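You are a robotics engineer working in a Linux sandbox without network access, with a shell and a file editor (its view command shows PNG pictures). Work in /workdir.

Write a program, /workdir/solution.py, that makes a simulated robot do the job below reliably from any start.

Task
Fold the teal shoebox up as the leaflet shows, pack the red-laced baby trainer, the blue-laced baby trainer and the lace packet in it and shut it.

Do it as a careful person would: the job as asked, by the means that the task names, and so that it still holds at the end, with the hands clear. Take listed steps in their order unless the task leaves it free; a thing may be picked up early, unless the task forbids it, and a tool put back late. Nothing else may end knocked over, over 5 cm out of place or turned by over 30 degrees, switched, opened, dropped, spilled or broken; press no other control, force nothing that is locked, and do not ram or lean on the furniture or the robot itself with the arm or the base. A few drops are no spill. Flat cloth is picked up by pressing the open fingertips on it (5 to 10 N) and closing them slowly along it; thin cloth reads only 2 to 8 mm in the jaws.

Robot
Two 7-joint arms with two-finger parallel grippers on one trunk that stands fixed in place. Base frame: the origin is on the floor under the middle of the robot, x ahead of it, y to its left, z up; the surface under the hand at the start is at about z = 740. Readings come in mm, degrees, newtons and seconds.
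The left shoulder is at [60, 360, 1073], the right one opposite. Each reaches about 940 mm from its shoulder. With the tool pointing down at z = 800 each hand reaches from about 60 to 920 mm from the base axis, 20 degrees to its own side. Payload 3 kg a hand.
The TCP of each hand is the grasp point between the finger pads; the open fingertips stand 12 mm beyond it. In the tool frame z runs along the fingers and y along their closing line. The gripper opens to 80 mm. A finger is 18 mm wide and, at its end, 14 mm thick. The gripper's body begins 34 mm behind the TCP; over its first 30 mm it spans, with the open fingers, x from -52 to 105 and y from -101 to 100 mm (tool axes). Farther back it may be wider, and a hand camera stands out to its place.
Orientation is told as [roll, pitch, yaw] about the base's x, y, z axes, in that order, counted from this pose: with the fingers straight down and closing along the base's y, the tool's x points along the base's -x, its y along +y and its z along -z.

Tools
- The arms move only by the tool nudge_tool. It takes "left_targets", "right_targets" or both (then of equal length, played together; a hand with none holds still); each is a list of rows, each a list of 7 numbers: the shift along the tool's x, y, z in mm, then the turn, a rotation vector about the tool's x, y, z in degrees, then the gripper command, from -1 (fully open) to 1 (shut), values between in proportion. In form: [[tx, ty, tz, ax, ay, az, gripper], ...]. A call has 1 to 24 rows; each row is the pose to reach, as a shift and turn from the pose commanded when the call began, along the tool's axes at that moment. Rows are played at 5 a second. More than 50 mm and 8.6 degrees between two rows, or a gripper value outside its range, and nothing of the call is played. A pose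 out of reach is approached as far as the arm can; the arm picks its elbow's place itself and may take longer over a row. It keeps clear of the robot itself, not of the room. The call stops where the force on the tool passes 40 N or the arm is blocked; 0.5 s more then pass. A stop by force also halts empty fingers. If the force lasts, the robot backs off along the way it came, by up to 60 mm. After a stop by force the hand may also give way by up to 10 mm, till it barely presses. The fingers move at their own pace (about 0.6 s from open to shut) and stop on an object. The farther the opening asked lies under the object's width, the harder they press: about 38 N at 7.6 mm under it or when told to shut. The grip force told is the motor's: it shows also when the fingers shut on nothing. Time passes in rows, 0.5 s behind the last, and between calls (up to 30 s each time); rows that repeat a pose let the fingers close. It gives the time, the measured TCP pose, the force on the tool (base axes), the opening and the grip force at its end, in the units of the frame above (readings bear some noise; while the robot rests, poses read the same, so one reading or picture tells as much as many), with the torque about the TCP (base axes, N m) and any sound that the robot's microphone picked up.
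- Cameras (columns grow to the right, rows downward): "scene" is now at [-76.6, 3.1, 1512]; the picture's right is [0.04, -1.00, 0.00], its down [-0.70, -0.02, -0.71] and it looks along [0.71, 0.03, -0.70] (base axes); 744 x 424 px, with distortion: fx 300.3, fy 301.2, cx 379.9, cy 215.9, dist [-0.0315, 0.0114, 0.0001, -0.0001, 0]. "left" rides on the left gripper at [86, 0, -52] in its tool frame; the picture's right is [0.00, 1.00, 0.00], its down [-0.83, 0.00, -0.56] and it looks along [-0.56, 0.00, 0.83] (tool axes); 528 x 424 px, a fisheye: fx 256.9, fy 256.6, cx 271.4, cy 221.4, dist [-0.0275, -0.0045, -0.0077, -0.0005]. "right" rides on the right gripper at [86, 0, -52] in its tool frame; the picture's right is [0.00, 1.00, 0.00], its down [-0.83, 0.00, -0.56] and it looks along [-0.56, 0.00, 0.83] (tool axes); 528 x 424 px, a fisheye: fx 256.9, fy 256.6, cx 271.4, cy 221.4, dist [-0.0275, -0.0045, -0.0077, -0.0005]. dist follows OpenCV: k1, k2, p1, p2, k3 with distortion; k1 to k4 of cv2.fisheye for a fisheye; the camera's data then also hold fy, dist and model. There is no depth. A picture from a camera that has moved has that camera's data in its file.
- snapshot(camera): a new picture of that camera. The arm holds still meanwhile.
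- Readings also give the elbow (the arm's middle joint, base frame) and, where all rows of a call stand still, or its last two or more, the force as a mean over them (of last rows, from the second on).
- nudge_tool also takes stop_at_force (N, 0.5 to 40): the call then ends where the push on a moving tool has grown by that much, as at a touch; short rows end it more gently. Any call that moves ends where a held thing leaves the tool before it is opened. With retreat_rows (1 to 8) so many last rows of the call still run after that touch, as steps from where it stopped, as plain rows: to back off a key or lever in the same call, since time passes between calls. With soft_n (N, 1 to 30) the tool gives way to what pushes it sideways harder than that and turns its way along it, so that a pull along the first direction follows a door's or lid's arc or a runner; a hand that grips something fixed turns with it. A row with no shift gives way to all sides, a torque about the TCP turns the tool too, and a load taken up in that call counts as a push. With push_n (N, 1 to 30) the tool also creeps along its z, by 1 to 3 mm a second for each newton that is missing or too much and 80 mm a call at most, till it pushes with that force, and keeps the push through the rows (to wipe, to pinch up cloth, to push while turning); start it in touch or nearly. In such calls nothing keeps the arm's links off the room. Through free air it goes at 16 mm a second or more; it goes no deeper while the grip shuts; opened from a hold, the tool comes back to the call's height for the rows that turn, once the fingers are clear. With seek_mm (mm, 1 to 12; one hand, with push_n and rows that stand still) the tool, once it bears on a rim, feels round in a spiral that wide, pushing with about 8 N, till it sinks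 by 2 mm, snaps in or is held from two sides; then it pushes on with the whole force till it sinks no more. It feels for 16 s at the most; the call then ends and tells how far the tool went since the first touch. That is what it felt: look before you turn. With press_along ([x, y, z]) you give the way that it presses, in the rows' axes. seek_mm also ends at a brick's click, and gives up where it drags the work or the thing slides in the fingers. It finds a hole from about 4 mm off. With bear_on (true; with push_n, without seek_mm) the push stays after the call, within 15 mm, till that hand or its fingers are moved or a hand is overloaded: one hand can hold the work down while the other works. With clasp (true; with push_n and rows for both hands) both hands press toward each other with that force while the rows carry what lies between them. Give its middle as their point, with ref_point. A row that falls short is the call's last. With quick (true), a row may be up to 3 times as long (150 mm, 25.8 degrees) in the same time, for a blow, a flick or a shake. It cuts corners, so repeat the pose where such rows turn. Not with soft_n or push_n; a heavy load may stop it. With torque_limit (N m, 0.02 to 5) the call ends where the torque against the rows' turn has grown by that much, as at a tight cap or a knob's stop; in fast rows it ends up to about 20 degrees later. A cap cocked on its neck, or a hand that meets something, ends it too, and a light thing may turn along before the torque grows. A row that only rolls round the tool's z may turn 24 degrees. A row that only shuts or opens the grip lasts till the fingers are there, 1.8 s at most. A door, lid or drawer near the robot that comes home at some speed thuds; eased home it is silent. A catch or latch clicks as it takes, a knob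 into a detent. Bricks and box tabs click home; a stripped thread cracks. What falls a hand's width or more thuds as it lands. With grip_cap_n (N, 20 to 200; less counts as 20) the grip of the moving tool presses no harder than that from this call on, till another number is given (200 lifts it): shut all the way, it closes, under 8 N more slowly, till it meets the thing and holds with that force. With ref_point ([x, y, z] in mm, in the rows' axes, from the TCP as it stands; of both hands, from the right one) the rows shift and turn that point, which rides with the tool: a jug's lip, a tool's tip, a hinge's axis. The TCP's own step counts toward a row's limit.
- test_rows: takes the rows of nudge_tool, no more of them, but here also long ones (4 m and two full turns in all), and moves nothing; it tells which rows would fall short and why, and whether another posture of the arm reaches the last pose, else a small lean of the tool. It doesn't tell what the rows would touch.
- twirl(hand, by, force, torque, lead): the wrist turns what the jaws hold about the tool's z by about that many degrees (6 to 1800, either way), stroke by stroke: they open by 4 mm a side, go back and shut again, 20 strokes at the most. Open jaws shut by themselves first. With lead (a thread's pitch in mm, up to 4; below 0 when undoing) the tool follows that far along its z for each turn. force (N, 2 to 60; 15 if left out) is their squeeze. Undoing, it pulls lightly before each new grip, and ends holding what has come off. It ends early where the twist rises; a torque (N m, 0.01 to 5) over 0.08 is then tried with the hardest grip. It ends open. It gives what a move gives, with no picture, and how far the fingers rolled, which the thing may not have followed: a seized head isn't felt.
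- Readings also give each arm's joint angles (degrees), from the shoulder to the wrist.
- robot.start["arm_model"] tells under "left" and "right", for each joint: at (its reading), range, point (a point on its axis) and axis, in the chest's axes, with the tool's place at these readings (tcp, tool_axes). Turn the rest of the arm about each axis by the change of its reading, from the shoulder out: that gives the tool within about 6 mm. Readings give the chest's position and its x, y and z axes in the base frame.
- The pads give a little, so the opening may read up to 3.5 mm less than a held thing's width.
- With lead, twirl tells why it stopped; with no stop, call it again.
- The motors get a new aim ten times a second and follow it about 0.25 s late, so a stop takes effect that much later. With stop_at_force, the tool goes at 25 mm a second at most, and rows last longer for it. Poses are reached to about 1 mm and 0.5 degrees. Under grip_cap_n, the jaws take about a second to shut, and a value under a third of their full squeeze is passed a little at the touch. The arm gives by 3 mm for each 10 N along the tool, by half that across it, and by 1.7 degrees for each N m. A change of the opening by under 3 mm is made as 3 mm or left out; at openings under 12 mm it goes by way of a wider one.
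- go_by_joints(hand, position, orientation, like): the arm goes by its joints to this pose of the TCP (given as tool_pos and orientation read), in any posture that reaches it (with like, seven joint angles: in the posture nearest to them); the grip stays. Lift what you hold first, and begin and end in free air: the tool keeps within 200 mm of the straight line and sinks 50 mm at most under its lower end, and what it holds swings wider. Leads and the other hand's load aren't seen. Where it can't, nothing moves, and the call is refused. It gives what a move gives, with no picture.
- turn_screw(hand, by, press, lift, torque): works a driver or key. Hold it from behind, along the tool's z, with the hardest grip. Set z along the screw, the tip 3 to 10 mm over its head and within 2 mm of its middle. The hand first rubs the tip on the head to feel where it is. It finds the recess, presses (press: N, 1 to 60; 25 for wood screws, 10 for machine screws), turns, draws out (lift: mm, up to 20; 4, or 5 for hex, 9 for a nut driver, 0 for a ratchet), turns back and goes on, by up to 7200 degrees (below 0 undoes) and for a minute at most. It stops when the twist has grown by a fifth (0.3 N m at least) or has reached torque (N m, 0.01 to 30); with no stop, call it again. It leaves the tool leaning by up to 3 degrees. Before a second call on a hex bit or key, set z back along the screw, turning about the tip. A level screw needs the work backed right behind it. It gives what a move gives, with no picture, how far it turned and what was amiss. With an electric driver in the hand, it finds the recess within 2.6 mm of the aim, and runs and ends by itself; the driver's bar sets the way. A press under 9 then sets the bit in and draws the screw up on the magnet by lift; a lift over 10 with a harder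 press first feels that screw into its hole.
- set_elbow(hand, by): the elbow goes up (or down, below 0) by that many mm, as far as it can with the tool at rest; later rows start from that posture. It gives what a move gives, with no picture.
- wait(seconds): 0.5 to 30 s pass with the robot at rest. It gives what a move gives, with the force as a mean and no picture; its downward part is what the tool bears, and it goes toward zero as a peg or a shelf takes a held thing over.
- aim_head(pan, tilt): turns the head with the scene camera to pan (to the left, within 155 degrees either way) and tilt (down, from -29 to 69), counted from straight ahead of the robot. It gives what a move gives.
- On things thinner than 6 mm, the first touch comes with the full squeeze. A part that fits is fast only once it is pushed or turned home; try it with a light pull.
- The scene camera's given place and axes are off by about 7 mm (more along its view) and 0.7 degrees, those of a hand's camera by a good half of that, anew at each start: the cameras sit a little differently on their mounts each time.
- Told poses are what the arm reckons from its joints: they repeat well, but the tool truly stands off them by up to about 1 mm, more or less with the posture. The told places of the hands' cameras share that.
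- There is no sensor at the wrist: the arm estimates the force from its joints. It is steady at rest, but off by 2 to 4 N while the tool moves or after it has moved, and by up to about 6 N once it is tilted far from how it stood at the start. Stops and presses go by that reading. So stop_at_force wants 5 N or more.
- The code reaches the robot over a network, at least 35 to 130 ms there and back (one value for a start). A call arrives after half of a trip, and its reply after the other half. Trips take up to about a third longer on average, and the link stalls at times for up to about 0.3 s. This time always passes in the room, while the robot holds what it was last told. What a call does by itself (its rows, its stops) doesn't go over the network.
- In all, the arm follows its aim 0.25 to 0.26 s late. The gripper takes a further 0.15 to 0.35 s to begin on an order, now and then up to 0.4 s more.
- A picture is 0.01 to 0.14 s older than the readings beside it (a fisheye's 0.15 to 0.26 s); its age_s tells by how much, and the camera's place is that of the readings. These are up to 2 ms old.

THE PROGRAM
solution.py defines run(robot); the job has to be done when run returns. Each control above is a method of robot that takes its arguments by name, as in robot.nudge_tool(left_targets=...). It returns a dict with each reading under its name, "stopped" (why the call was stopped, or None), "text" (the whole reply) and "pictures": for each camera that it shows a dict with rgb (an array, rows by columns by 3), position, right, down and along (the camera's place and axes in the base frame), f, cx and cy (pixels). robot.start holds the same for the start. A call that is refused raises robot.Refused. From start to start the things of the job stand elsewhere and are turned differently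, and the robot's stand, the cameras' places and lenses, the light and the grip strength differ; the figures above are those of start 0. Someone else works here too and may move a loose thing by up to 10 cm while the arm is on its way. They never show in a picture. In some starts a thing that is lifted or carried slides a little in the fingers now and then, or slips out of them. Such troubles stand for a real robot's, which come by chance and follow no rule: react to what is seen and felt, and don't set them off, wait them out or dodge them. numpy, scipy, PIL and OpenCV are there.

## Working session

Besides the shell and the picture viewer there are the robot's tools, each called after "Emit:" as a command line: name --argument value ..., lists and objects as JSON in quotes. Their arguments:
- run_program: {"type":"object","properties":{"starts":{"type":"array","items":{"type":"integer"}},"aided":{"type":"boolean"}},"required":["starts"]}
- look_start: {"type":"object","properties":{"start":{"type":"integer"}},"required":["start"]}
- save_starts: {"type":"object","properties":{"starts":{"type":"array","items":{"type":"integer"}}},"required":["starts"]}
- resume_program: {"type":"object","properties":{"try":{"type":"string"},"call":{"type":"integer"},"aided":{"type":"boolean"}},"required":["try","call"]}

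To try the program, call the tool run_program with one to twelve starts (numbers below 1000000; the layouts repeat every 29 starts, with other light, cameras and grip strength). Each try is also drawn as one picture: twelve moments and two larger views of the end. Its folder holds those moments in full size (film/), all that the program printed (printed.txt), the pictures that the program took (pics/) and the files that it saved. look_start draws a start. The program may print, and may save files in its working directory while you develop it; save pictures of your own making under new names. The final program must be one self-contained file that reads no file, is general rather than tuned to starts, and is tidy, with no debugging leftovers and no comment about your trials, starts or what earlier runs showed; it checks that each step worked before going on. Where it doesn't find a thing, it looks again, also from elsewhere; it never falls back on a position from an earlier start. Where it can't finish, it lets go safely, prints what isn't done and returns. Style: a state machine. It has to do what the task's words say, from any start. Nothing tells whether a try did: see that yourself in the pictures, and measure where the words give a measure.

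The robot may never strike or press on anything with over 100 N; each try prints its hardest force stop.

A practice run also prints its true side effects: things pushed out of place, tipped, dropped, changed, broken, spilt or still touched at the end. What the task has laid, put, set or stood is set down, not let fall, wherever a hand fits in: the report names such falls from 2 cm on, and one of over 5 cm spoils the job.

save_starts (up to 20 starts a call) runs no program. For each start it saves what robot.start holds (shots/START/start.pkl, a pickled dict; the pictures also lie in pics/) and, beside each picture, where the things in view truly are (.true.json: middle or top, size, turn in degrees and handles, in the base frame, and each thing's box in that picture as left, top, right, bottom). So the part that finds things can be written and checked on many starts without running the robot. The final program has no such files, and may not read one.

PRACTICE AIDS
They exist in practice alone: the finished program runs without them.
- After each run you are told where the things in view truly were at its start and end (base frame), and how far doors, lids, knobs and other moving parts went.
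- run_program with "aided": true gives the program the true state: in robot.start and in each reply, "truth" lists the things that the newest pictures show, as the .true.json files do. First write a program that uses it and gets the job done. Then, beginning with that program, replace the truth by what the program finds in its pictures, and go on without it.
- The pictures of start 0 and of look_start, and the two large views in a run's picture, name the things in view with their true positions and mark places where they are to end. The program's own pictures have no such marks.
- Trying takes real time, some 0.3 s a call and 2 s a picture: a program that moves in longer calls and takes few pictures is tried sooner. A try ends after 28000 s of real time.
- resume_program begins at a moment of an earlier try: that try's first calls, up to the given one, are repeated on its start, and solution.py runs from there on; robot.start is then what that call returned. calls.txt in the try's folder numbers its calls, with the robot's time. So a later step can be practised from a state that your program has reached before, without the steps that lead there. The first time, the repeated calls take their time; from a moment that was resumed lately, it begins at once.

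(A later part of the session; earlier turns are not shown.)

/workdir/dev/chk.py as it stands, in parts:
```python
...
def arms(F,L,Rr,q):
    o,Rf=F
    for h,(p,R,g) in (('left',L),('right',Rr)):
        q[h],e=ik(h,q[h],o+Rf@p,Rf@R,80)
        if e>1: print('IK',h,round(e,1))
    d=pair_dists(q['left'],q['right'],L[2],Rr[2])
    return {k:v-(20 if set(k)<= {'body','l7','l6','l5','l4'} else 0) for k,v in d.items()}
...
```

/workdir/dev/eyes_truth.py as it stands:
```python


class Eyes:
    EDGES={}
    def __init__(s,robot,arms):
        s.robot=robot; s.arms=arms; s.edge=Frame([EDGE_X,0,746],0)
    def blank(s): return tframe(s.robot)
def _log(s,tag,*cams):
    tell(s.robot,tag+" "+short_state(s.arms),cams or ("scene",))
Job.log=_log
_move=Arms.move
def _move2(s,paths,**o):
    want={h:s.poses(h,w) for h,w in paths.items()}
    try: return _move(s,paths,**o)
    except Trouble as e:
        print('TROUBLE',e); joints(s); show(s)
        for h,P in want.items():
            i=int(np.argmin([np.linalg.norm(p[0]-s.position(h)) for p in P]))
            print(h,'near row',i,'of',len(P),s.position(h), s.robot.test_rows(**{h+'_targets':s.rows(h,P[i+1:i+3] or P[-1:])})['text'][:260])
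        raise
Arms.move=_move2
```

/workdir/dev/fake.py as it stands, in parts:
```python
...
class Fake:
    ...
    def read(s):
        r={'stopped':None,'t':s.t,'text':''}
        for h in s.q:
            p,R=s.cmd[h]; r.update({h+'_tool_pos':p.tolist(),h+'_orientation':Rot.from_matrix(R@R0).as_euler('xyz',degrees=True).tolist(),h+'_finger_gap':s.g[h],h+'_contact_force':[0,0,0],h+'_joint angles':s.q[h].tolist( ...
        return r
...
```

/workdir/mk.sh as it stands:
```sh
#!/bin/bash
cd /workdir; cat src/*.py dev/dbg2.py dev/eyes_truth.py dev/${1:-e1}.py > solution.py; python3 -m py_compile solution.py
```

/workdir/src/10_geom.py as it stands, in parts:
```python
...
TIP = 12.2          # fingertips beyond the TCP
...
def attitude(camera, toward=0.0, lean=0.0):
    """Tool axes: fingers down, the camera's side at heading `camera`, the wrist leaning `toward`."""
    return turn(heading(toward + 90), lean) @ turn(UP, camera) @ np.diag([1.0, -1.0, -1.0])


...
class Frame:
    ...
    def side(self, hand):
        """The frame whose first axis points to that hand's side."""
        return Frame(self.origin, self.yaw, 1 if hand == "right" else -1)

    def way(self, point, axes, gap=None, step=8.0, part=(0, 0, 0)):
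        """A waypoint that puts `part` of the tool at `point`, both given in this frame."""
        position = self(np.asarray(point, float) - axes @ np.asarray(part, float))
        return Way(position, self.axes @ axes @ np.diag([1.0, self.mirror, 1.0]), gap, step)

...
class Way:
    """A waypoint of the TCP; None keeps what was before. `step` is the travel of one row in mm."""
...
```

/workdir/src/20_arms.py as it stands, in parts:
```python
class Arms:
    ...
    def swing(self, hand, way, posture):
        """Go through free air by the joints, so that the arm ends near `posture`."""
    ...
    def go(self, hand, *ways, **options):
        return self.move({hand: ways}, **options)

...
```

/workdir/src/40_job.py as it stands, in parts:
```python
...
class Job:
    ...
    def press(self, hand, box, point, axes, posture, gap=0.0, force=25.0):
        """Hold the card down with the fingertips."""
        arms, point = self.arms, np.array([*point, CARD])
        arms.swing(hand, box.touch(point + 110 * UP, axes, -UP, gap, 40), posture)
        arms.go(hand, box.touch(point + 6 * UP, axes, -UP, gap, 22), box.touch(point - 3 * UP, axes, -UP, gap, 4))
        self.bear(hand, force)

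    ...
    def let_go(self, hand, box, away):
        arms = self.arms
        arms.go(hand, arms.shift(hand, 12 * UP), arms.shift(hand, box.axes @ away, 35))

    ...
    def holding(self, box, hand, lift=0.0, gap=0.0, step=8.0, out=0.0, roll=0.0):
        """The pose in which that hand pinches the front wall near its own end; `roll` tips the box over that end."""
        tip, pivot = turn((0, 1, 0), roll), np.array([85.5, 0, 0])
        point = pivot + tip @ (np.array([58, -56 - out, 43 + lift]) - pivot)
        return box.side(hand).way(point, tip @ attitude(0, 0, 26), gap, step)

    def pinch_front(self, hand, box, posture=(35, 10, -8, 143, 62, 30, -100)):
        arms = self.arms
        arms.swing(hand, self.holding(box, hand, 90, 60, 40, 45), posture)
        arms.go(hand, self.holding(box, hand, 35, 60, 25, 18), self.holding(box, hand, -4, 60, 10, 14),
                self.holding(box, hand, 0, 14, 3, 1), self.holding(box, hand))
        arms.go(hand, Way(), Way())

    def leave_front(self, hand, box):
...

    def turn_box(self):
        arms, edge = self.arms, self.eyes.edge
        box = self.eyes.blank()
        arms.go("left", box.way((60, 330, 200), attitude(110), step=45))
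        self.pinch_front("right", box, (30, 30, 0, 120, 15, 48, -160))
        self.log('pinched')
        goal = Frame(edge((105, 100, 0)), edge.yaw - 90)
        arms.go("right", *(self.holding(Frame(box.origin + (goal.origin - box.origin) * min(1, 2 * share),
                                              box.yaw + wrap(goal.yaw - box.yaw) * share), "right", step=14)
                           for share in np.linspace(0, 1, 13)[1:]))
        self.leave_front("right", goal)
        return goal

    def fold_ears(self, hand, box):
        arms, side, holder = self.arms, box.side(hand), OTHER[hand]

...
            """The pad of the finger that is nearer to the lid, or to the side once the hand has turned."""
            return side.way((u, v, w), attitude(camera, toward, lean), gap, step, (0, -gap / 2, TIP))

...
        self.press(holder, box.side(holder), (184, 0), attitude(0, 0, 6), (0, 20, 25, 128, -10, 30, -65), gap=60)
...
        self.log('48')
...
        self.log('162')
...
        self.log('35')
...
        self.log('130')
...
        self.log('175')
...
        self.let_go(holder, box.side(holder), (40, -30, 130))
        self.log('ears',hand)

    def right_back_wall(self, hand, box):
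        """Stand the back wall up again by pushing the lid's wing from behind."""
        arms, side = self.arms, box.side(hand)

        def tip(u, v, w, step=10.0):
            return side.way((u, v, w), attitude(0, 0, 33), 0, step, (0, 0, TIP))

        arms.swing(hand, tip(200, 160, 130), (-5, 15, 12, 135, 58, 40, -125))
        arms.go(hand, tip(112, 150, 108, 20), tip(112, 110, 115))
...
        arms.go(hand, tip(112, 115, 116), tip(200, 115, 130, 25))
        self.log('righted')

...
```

Emit:
resume_program --try "021_start8" --call 39 --aided true

```text
start 8: the program ran to its end; ended at 144 s after 40 calls; force stops 0; side effects: none; picture: runs/032_start8/film.png
truly, at the start (base frame, mm): teal shoebox middle [541.0, 43.0, 747.0], turned -90.0 degrees; red-laced baby trainer middle [655.0, 284.0, 766.0], turned -127.0 degrees; teal shoebox inside top [545.0, 43.0, 748.0], turned -90.0 degrees; blue-laced baby trainer middle [715.0, -229.0, 766.0], turned -158.0 degrees; lace packet middle [492.0, -322.0, 755.0], turned -6.0 degrees; teal shoebox left wall top middle [540.0, 188.0, 747.0], turned to -0.0 degrees (shut 90.0, open 0.0); teal shoebox left outer wall middle [540.0, 157.0, 747.0], turned to 0.0 degrees (shut 90.0, open 0.0); teal shoebox left inner wall middle [540.0, 219.0, 747.0], turned to -0.0 degrees (shut 90.0, open 0.0); teal shoebox left back ear middle [623.0, 151.0, 747.0], turned to 0.0 degrees (shut 90.0, open 0.0); teal shoebox left front ear middle [457.0, 151.0, 747.0], turned to -0.0 degrees (shut 90.0, open 0.0); teal shoebox right inner wall middle [542.0, -133.0, 747.0], turned to -0.0 degrees (shut 90.0, open 0.0); teal shoebox right wall top middle [541.0, -102.0, 747.0], turned to -0.0 degrees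 (shut 90.0, open 0.0); teal shoebox back wall middle [625.0, 43.0, 747.0], turned to -0.0 degrees (shut 90.0, open 0.0); packing kit board middle [616.0, 43.0, 743.0], turned -90.0 degrees; teal shoebox left lid wing middle [710.0, 143.0, 747.0], turned to 0.0 degrees (shut 90.0, open 0.0); teal shoebox right outer wall middle [541.0, -71.0, 747.0], turned to 0.0 degrees (shut 90.0, open 0.0)
truly, at the end (base frame, mm): teal shoebox middle [428.0, -31.0, 747.0], turned 1.0 degrees; red-laced baby trainer middle [655.0, 284.0, 766.0], turned -127.0 degrees; teal shoebox inside top [428.0, -27.0, 748.0], turned 1.0 degrees; blue-laced baby trainer middle [715.0, -229.0, 766.0], turned -158.0 degrees; lace packet middle [492.0, -322.0, 755.0], turned -6.0 degrees; teal shoebox right lid wing middle [526.0, 30.0, 861.0], turned to 0.0 degrees (shut 90.0, open 0.0); teal shoebox lid middle [427.0, 29.0, 859.0], turned to 3.3 degrees (shut 90.0, open 0.0); teal shoebox tuck flap middle [427.0, 30.0, 939.0], turned to 0.8 degrees (shut 90.0, open 0.0); teal shoebox right back ear middle [535.0, 34.0, 773.0], turned to -13.9 degrees (shut 90.0, open 0.0); teal shoebox back wall middle [427.0, 27.0, 776.0], turned to 86.0 degrees (shut 90.0, open 0.0); teal shoebox left lid wing middle [329.0, 28.0, 861.0], turned to 0.0 degrees (shut 90.0, open 0.0); teal shoebox right front ear middle [537.0, -99.0, 771.0], turned to 0.7 degrees (shut 90.0, open 0.0); teal shoebox left back ear middle [320.0, 32.0, 773.0], turned to -13.9 degrees (shut 90.0, open 0.0); packing kit board middle [616.0, 43.0, 743.0], turned -90.0 degrees; teal shoebox right inner wall middle [604.0, -29.0, 747.0], turned to 0.1 degrees (shut 90.0, open 0.0); teal shoebox right outer wall middle [542.0, -30.0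, 747.0], turned to -0.0 degrees (shut 90.0, open 0.0)
truly, parts that move: teal shoebox left wall top turns from 90 (shut) to 0 (open) degrees: -0 at the start, -0 to -0 on the way, -0 at the end; teal shoebox left outer wall turns from 90 (shut) to 0 (open) degrees: 0 at the start, -0.2 to 0 on the way, -0.2 at the end; teal shoebox left inner wall turns from 90 (shut) to 0 (open) degrees: -0 at the start, -0 to -0 on the way, 0 at the end; teal shoebox left back ear turns from 90 (shut) to 0 (open) degrees: 0 at the start, -32.5 to 0 on the way, -13.9 at the end; teal shoebox left front ear turns from 90 (shut) to 0 (open) degrees: -0 at the start, -0 to -0 on the way, 0 at the end; teal shoebox right inner wall turns from 90 (shut) to 0 (open) degrees: -0 at the start, -0 to 0.6 on the way, 0.1 at the end; teal shoebox right wall top turns from 90 (shut) to 0 (open) degrees: -0 at the start, -0.2 to 0.3 on the way, -0.1 at the end; teal shoebox back wall turns from 90 (shut) to 0 (open) degrees: -0 at the start, -0 to 155.3 on the way, 86 at the end
>> 125 t98 lF[-6,2,23]g0 ([426.0, -29.0, 747.0], 0.0, 0) Fw=126
>> B t104  ([426.0, -29.0, 747.0], 0.0, 0) Fw=63
>> 152 t133 lF[-4,11,8]g0 rF[0,-5,21]g60 ([430.0, -33.0, 747.0], 1.0, 0) Bw=146 Fw=61 LBe=-6 lid=4 RBe=-6
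>> above 7.5 t134 lF[-4,8,9]g0 rF[0,-5,21]g60 ([430.0, -33.0, 747.0], 1.0, 0) Bw=149 Fw=61 LBe=-14 lid=4 RBe=-14
>> above 5.1 t135 lF[-4,7,12]g0 rF[0,-5,21]g60 ([430.0, -33.0, 747.0], 1.0, 0) Bw=152 Fw=61 LBe=-21 lid=4 RBe=-21
>> above 3.5 t136 lF[-4,5,14]g0 rF[0,-5,21]g60 ([430.0, -33.0, 747.0], 1.0, 0) Bw=154 Fw=61 LBe=-27 lid=4 RBe=-27
>> above 1.5 t137 lF[-4,3,18]g0 rF[0,-5,21]g60 ([430.0, -33.0, 747.0], 1.0, 0) Bw=155 Fw=61 LBe=-32 lid=4 RBe=-32
>> C t144  ([428.0, -31.0, 747.0], 1.0, 0) Bw=86 LBe=-14 lid=3 RBe=-14
```

```bash
cd /workdir
python3 - <<'E'
s=open('src/40_job.py').read()
a=s.index("        def tip(u, v, w, camera, lean, gap"); b=s.index("        self.let_go(holder, box.side(holder), (40, -30, 130))")
s=s[:a]+'''        def tip(u, v, w, camera, lean, gap, step=8.0, toward=0):
            """The pad of the finger that is nearer to the lid, or to the side once the hand has turned."""
            return side.way((u, v, w), attitude(camera, toward, lean), gap, step, (0, -gap / 2, TIP))

        arms.swing(hand, tip(200, 88, 110, 0, 32, 80, toward=-18), (-5, 15, 12, 135, 58, 40, -125))
        self.press(holder, box.side(holder), (184, 0), attitude(0, 0, 6), (0, 20, 25, 128, -10, 30, -65), gap=60)
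        arms.go(hand, tip(175, 88, 36, 0, 32, 80, 25, -18), tip(128, 86, 30, 0, 32, 80, 10, -18),
                tip(129, 70, 15, 0, 29, 80), tip(127, 46, 14, 0, 29, 80))
        self.log('15')
        arms.go(hand, tip(117, 30, 15, -10, 29, 60))
        self.log('48')
        arms.go(hand, tip(105, 21, 17, -40, 26, 50), tip(92, 19, 20, -70, 18, 50), tip(74, 20, 22, -85, 8, 50))
        self.log('110')
        arms.go(hand, tip(56, 29, 21, -90, 0, 50), tip(49, 46, 21, -90, 0, 50))
        self.log('162')
        arms.go(hand, tip(46, 26, 22, -90, 0, 50), tip(42, 6, 26, -90, 0, 50), tip(45, -20, 85, -90, 0, 50, 20),
                tip(120, -80, 90, -40, 15, 70, 30), tip(134, -115, 75, 0, 30, 70, 30), tip(132, -112, 18, 0, 30, 70, 20),
                tip(126, -56, 18, 0, 30, 70))
        self.log('35')
        arms.go(hand, tip(114, -38, 18, 0, 30, 70), tip(96, -28, 22, 0, 25, 70), tip(77, -26, 26, 0, 18, 55), tip(60, -31, 27, 0, 12, 45))
        self.log('130')
        arms.go(hand, tip(56, -42, 26, 0, 12, 28, 4), tip(55, -52, 24, 0, 12, 14, 4), tip(55, -56, 24, 0, 12, 6, 3), Way())
        self.log('175')
        arms.go(hand, tip(54, -45, 24, 0, 12, 50), Way(), tip(50, -45, 85, 0, 12, 50, 15), tip(200, -40, 150, 0, 20, 50, 40))
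'''+s[b:]
s=s.replace('''self.holding(box, hand, 90, 60, 40, 12)''','''self.holding(box, hand, 90, 60, 40, 45)''').replace('''self.holding(box, hand, 25, 60, 25, 12), self.holding(box, hand, 0, 60, 10, 12),''','''self.holding(box, hand, 35, 60, 25, 18), self.holding(box, hand, -4, 60, 10, 14),''')
a=s.index("    def leave_front"); b=s.index("    def turn_box")
s=s[:a]+'''    def leave_front(self, hand, box):
        self.arms.go(hand, self.holding(box, hand, 0, 56, 8, 10), Way(), self.holding(box, hand, 40, 56, 15, 16),
                     box.side(hand).way((200, -90, 150), attitude(0), 56, 40))

'''+s[b:]
s=s.replace('''        for v in (80,60,45):
            arms.go(hand, tip(112, v, 116)); self.log('v%d'%v)
''','''        arms.go(hand, tip(112, 58, 116))
''').replace("tip(112, 160, 103, 20), tip(112, 110, 115)","tip(112, 150, 108, 20), tip(112, 110, 115)")
open('src/40_job.py','w').write(s)
E
cat > dev/e1.py <<'E'


EDGE_X=396
def run(robot):
    J=Job(robot); log=J.log; quiet=lambda *a:None; J.log=quiet
    J.turn_box(); J.log=log; log('turned')
    J.fold_ears('left',J.eyes.blank())
    J.log=quiet
    J.fold_ears('right',J.eyes.blank()); log('ears')
    box=J.eyes.blank()
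    J.pinch_front('left',box)
    J.right_back_wall('right',box); log('righted')
E
./mk.sh; tail -3 runs/032_start8/calls.txt
```

```text
77 144.1 s nudge_tool
78 144.2 s snapshot
79 144.2 s snapshot
```

```bash
cd /workdir && ls && wc -l src/*.py dev/*.py && cat src/10_geom.py src/15_box.py src/20_arms.py
```

```text
__pycache__
dev
mk.sh
pics
runs
shots
solution.py
src
start0
   78 src/10_geom.py
   56 src/15_box.py
  111 src/20_arms.py
  252 src/40_job.py
   63 dev/base.py
   78 dev/boxm.py
   20 dev/cam.py
   45 dev/chk.py
   26 dev/dbg.py
   26 dev/dbg2.py
   12 dev/e1.py
   21 dev/eyes_truth.py
   65 dev/fake.py
    2 dev/head.py
   58 dev/kin.py
   13 dev/util.py
  926 total
import cv2
import numpy as np
from scipy.spatial.transform import Rotation

HANDS = ("left", "right")
OTHER = {"left": "right", "right": "left"}
UP = np.array([0.0, 0.0, 1.0])
TIP = 12.2          # fingertips beyond the TCP
FINGER = 12.4       # thickness of a fingertip
CARD = 1.6


class Trouble(Exception):
    """A step did not go as it should."""


def turn(axis, degrees):
    axis = np.asarray(axis, float)
    return Rotation.from_rotvec(axis / np.linalg.norm(axis) * np.radians(degrees)).as_matrix()


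def wrap(degrees, period=360.0):
    return (degrees + period / 2) % period - period / 2


def heading(degrees):
    return np.array([np.cos(np.radians(degrees)), np.sin(np.radians(degrees)), 0.0])


def attitude(camera, toward=0.0, lean=0.0):
    """Tool axes: fingers down, the camera's side at heading `camera`, the wrist leaning `toward`."""
    return turn(heading(toward + 90), lean) @ turn(UP, camera) @ np.diag([1.0, -1.0, -1.0])


def foremost(axes, direction, gap=0.0, finger=0):
    """The point (tool frame) that leads in `direction`, of both fingertips or of one (finger = 1 or -1)."""
    faces = (finger * gap / 2 if finger else -gap / 2 - FINGER, (finger or 1) * (gap / 2 + FINGER))
    corners = np.array([(x, y, TIP) for x in (-9, 9) for y in faces])
    ahead = axes.T @ np.asarray(direction, float) / np.linalg.norm(direction)
    reach = corners @ ahead
    middle = np.average(corners, axis=0, weights=np.exp((reach - reach.max()) / 5))
    return middle + ahead * (reach.max() - middle @ ahead)


class Frame:
    """A level frame on the board. With mirror = -1 its first axis is reversed."""

    def __init__(self, origin, yaw, mirror=1):
        self.origin = np.array(origin, float)
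        self.yaw = float(yaw)
        self.mirror = mirror
        self.axes = turn(UP, yaw) @ np.diag([mirror, 1.0, 1.0])

    def __call__(self, point):
        return self.origin + np.asarray(point, float) @ self.axes.T

    def local(self, point):
        return (np.asarray(point, float) - self.origin) @ self.axes

    def side(self, hand):
        """The frame whose first axis points to that hand's side."""
        return Frame(self.origin, self.yaw, 1 if hand == "right" else -1)

    def way(self, point, axes, gap=None, step=8.0, part=(0, 0, 0)):
        """A waypoint that puts `part` of the tool at `point`, both given in this frame."""
        position = self(np.asarray(point, float) - axes @ np.asarray(part, float))
        return Way(position, self.axes @ axes @ np.diag([1.0, self.mirror, 1.0]), gap, step)

    def touch(self, point, axes, direction, gap=0.0, step=8.0, finger=0):
        """A waypoint that puts the fingertip leading in `direction` at `point`."""
        return self.way(point, axes, gap, step, foremost(axes, direction, gap, finger))


class Way:
    """A waypoint of the TCP; None keeps what was before. `step` is the travel of one row in mm."""

    def __init__(self, position=None, axes=None, gap=None, step=40.0):
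        self.position, self.axes, self.gap, self.step = position, axes, gap, step


def mirrored(outline):
    return [(-u, v) for u, v in outline][::-1]


def box_panels():
    """name: (parent, point on the crease, its axis, outline), flat, u to the right and v to the lid."""
    ear = [(83, 57.5), (136, 57.5), (136, 95), (112, 109), (83, 111)]
    panels = {
        "base": (None, None, None, [(-85.5, -56), (85.5, -56), (85.5, 56), (-85.5, 56)]),
        "front": ("base", (0, -56), (-1, 0),
                  [(-83, -113), (-10, -113), (-7, -106), (0, -103), (7, -106), (10, -113), (83, -113),
                   (83, -56), (-83, -56)]),
        "back": ("base", (0, 56), (1, 0), [(-83, 56), (83, 56), (83, 113), (-83, 113)]),
        "lid": ("back", (0, 113), (1, 0),
                [(-78.5, 113), (78.5, 113), (78.5, 218), (73.5, 222.5), (-73.5, 222.5), (-78.5, 218)]),
        "tuck": ("lid", (0, 222.5), (1, 0),
                 [(-73.5, 222.5), (73.5, 222.5), (73, 255), (67, 269), (54, 275), (-54, 275), (-67, 269), (-73, 255)]),
    }
    for side, sign in (("R", 1), ("L", -1)):
        for name, parent, crease, outline in (
                ("fe", "front", 83, [(u, -v) for u, v in ear][::-1]),
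                ("be", "back", 83, ear),
                ("out", "base", 85.5, [(85.5, -56), (142.5, -56), (142.5, 56), (85.5, 56)]),
                ("top", side + "out", 142.5, [(142.5, -54), (147.7, -54), (147.7, 54), (142.5, 54)]),
                ("in", side + "top", 147.7, [(147.7, -54), (204, -51), (204, 51), (147.7, 54)]),
                ("wing", "lid", 78.5,
                 [(78.5, 114), (88, 116), (100, 124), (112, 137), (127, 162), (127, 200), (78.5, 218)])):
            panels[side + name] = (parent, (crease * sign, 0), (0, -sign), outline if sign > 0 else mirrored(outline))
    return panels


PANELS = box_panels()


def placements(folds):
    """Rotation and shift of every panel for the given crease angles."""
    placed = {"base": (np.eye(3), np.zeros(3))}
    for name, (parent, point, axis, _) in PANELS.items():
        if parent:
            bend, point = turn((*axis, 0), folds.get(name, 0.0)), np.array([*point, CARD / 2])
            axes, shift = placed[parent]
            placed[name] = (axes @ bend, axes @ (point - bend @ point) + shift)
    return placed


def spot(folds, name, u, v, w=0.0):
    """Where the point (u, v, w) of a panel lies, and the normal of the panel's inner face."""
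    axes, shift = placements(folds)[name]
    return axes @ np.array([u, v, w], float) + shift, axes[:, 2]


def blend(first, second, share):
    twist = Rotation.from_matrix(first.T @ second).as_rotvec()
    return first @ Rotation.from_rotvec(twist * np.clip(share, 0, 1)).as_matrix()


class Arms:
    """Plays waypoints as rows and keeps track of the commanded poses."""

    def __init__(self, robot):
        self.robot = robot
        self.reading = robot.start
        self.aim = {}
        self.opening = {hand: self.gap(hand) for hand in HANDS}
        self.resync()

    def position(self, hand):
        return np.array(self.reading[hand + "_tool_pos"], float)

    def axes(self, hand):
        angles = self.reading[hand + "_orientation"]
        return Rotation.from_euler("xyz", angles, degrees=True).as_matrix() @ np.diag([-1.0, 1.0, -1.0])

    def gap(self, hand):
        return float(self.reading[hand + "_finger_gap"])

    def force(self, hand):
        return np.array(self.reading[hand + "_contact_force"], float)

    def resync(self, hands=HANDS):
        for hand in hands:
            self.aim[hand] = (self.position(hand), self.axes(hand))

    def miss(self, hand, pose=None):
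        """How far the hand is off a pose, in shares of what counts as not reached."""
        position, axes = (pose or self.aim[hand])[:2]
        twist = Rotation.from_matrix(self.axes(hand).T @ axes).magnitude()
        return max(np.linalg.norm(self.position(hand) - position) / 13, np.degrees(twist) / 7)

    def poses(self, hand, ways):
        (position, axes), gap = self.aim[hand], self.opening[hand]
        out = []
        for way in ways:
            goal = position if way.position is None else np.asarray(way.position, float)
            goal_axes = axes if way.axes is None else way.axes
            goal_gap = gap if way.gap is None else way.gap
            twist = Rotation.from_matrix(axes.T @ goal_axes).as_rotvec()
            count = int(max(1, np.ceil(np.linalg.norm(goal - position) / way.step),
                            np.ceil(np.degrees(np.linalg.norm(twist)) / min(8.0, 2 + way.step / 2))))
            for share in np.arange(1, count + 1) / count:
                out.append((position + (goal - position) * share,
                            axes @ Rotation.from_rotvec(twist * share).as_matrix(), goal_gap))
            position, axes, gap = goal, goal_axes, goal_gap
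        return out

    def rows(self, hand, poses):
        origin, basis = self.aim[hand]
        return [[*(basis.T @ (position - origin)).tolist(),
                 *np.degrees(Rotation.from_matrix(basis.T @ axes).as_rotvec()).tolist(),
                 float(np.clip(1 - gap / 40, -1, 1))] for position, axes, gap in poses]

    def play(self, part, options):
        """Play {hand: poses} in one call. The number of rows that are still to be played."""
        rows = {hand + "_targets": self.rows(hand, path) for hand, path in part.items()}
        self.reading = self.robot.nudge_tool(**rows, **options)
        for hand, path in part.items():
            self.aim[hand], self.opening[hand] = path[-1][:2], path[-1][2]
        if self.reading["stopped"]:
            self.resync()
            return 0
        if all(self.miss(hand) < 1 for hand in part):
            return 0
        self.resync(part)
        away = sum(np.array([self.miss(hand, pose) for pose in path]) for hand, path in part.items())
        return len(away) - int(np.argmin(away))

    def move(self, paths, **options):
        """Play {hand: waypoints}. True if a touch that was asked for ended the move."""
        poses = {hand: self.poses(hand, ways) for hand, ways in paths.items()}
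        length = max(map(len, poses.values()))
        first = shortfalls = 0
        while first < length:
            last = min(first + 24, length)
            left = self.play({hand: (path + path[-1:] * length)[first:last] for hand, path in poses.items()}, options)
            if self.reading["stopped"]:
                if "stop_at_force" in options:
                    return True
                raise Trouble(f"the arm was stopped: {self.reading['stopped']}")
            shortfalls += left > 0
            if shortfalls > 2:
                raise Trouble("an arm does not reach its pose")
            first = last - left
        return False

    def swing(self, hand, way, posture):
        """Go through free air by the joints, so that the arm ends near `posture`."""
        angles = Rotation.from_matrix(way.axes @ np.diag([-1.0, 1.0, -1.0])).as_euler("xyz", degrees=True)
        try:
            self.reading = self.robot.go_by_joints(hand=hand, position=way.position.tolist(),
                                                   orientation=angles.tolist(), like=list(posture))
        except self.robot.Refused as refusal:
            raise Trouble(f"the {hand} arm finds no way: {refusal}")
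        self.resync(HANDS if self.reading["stopped"] else (hand,))
        if self.reading["stopped"]:
            raise Trouble(f"the arm was stopped: {self.reading['stopped']}")
        self.go(hand, way)

    def go(self, hand, *ways, **options):
        return self.move({hand: ways}, **options)

    def shift(self, hand, offset, step=8.0, gap=None):
        return Way(self.aim[hand][0] + np.asarray(offset, float), None, gap, step)

    def wait(self, seconds=0.5):
        self.reading = self.robot.wait(seconds=seconds)
```

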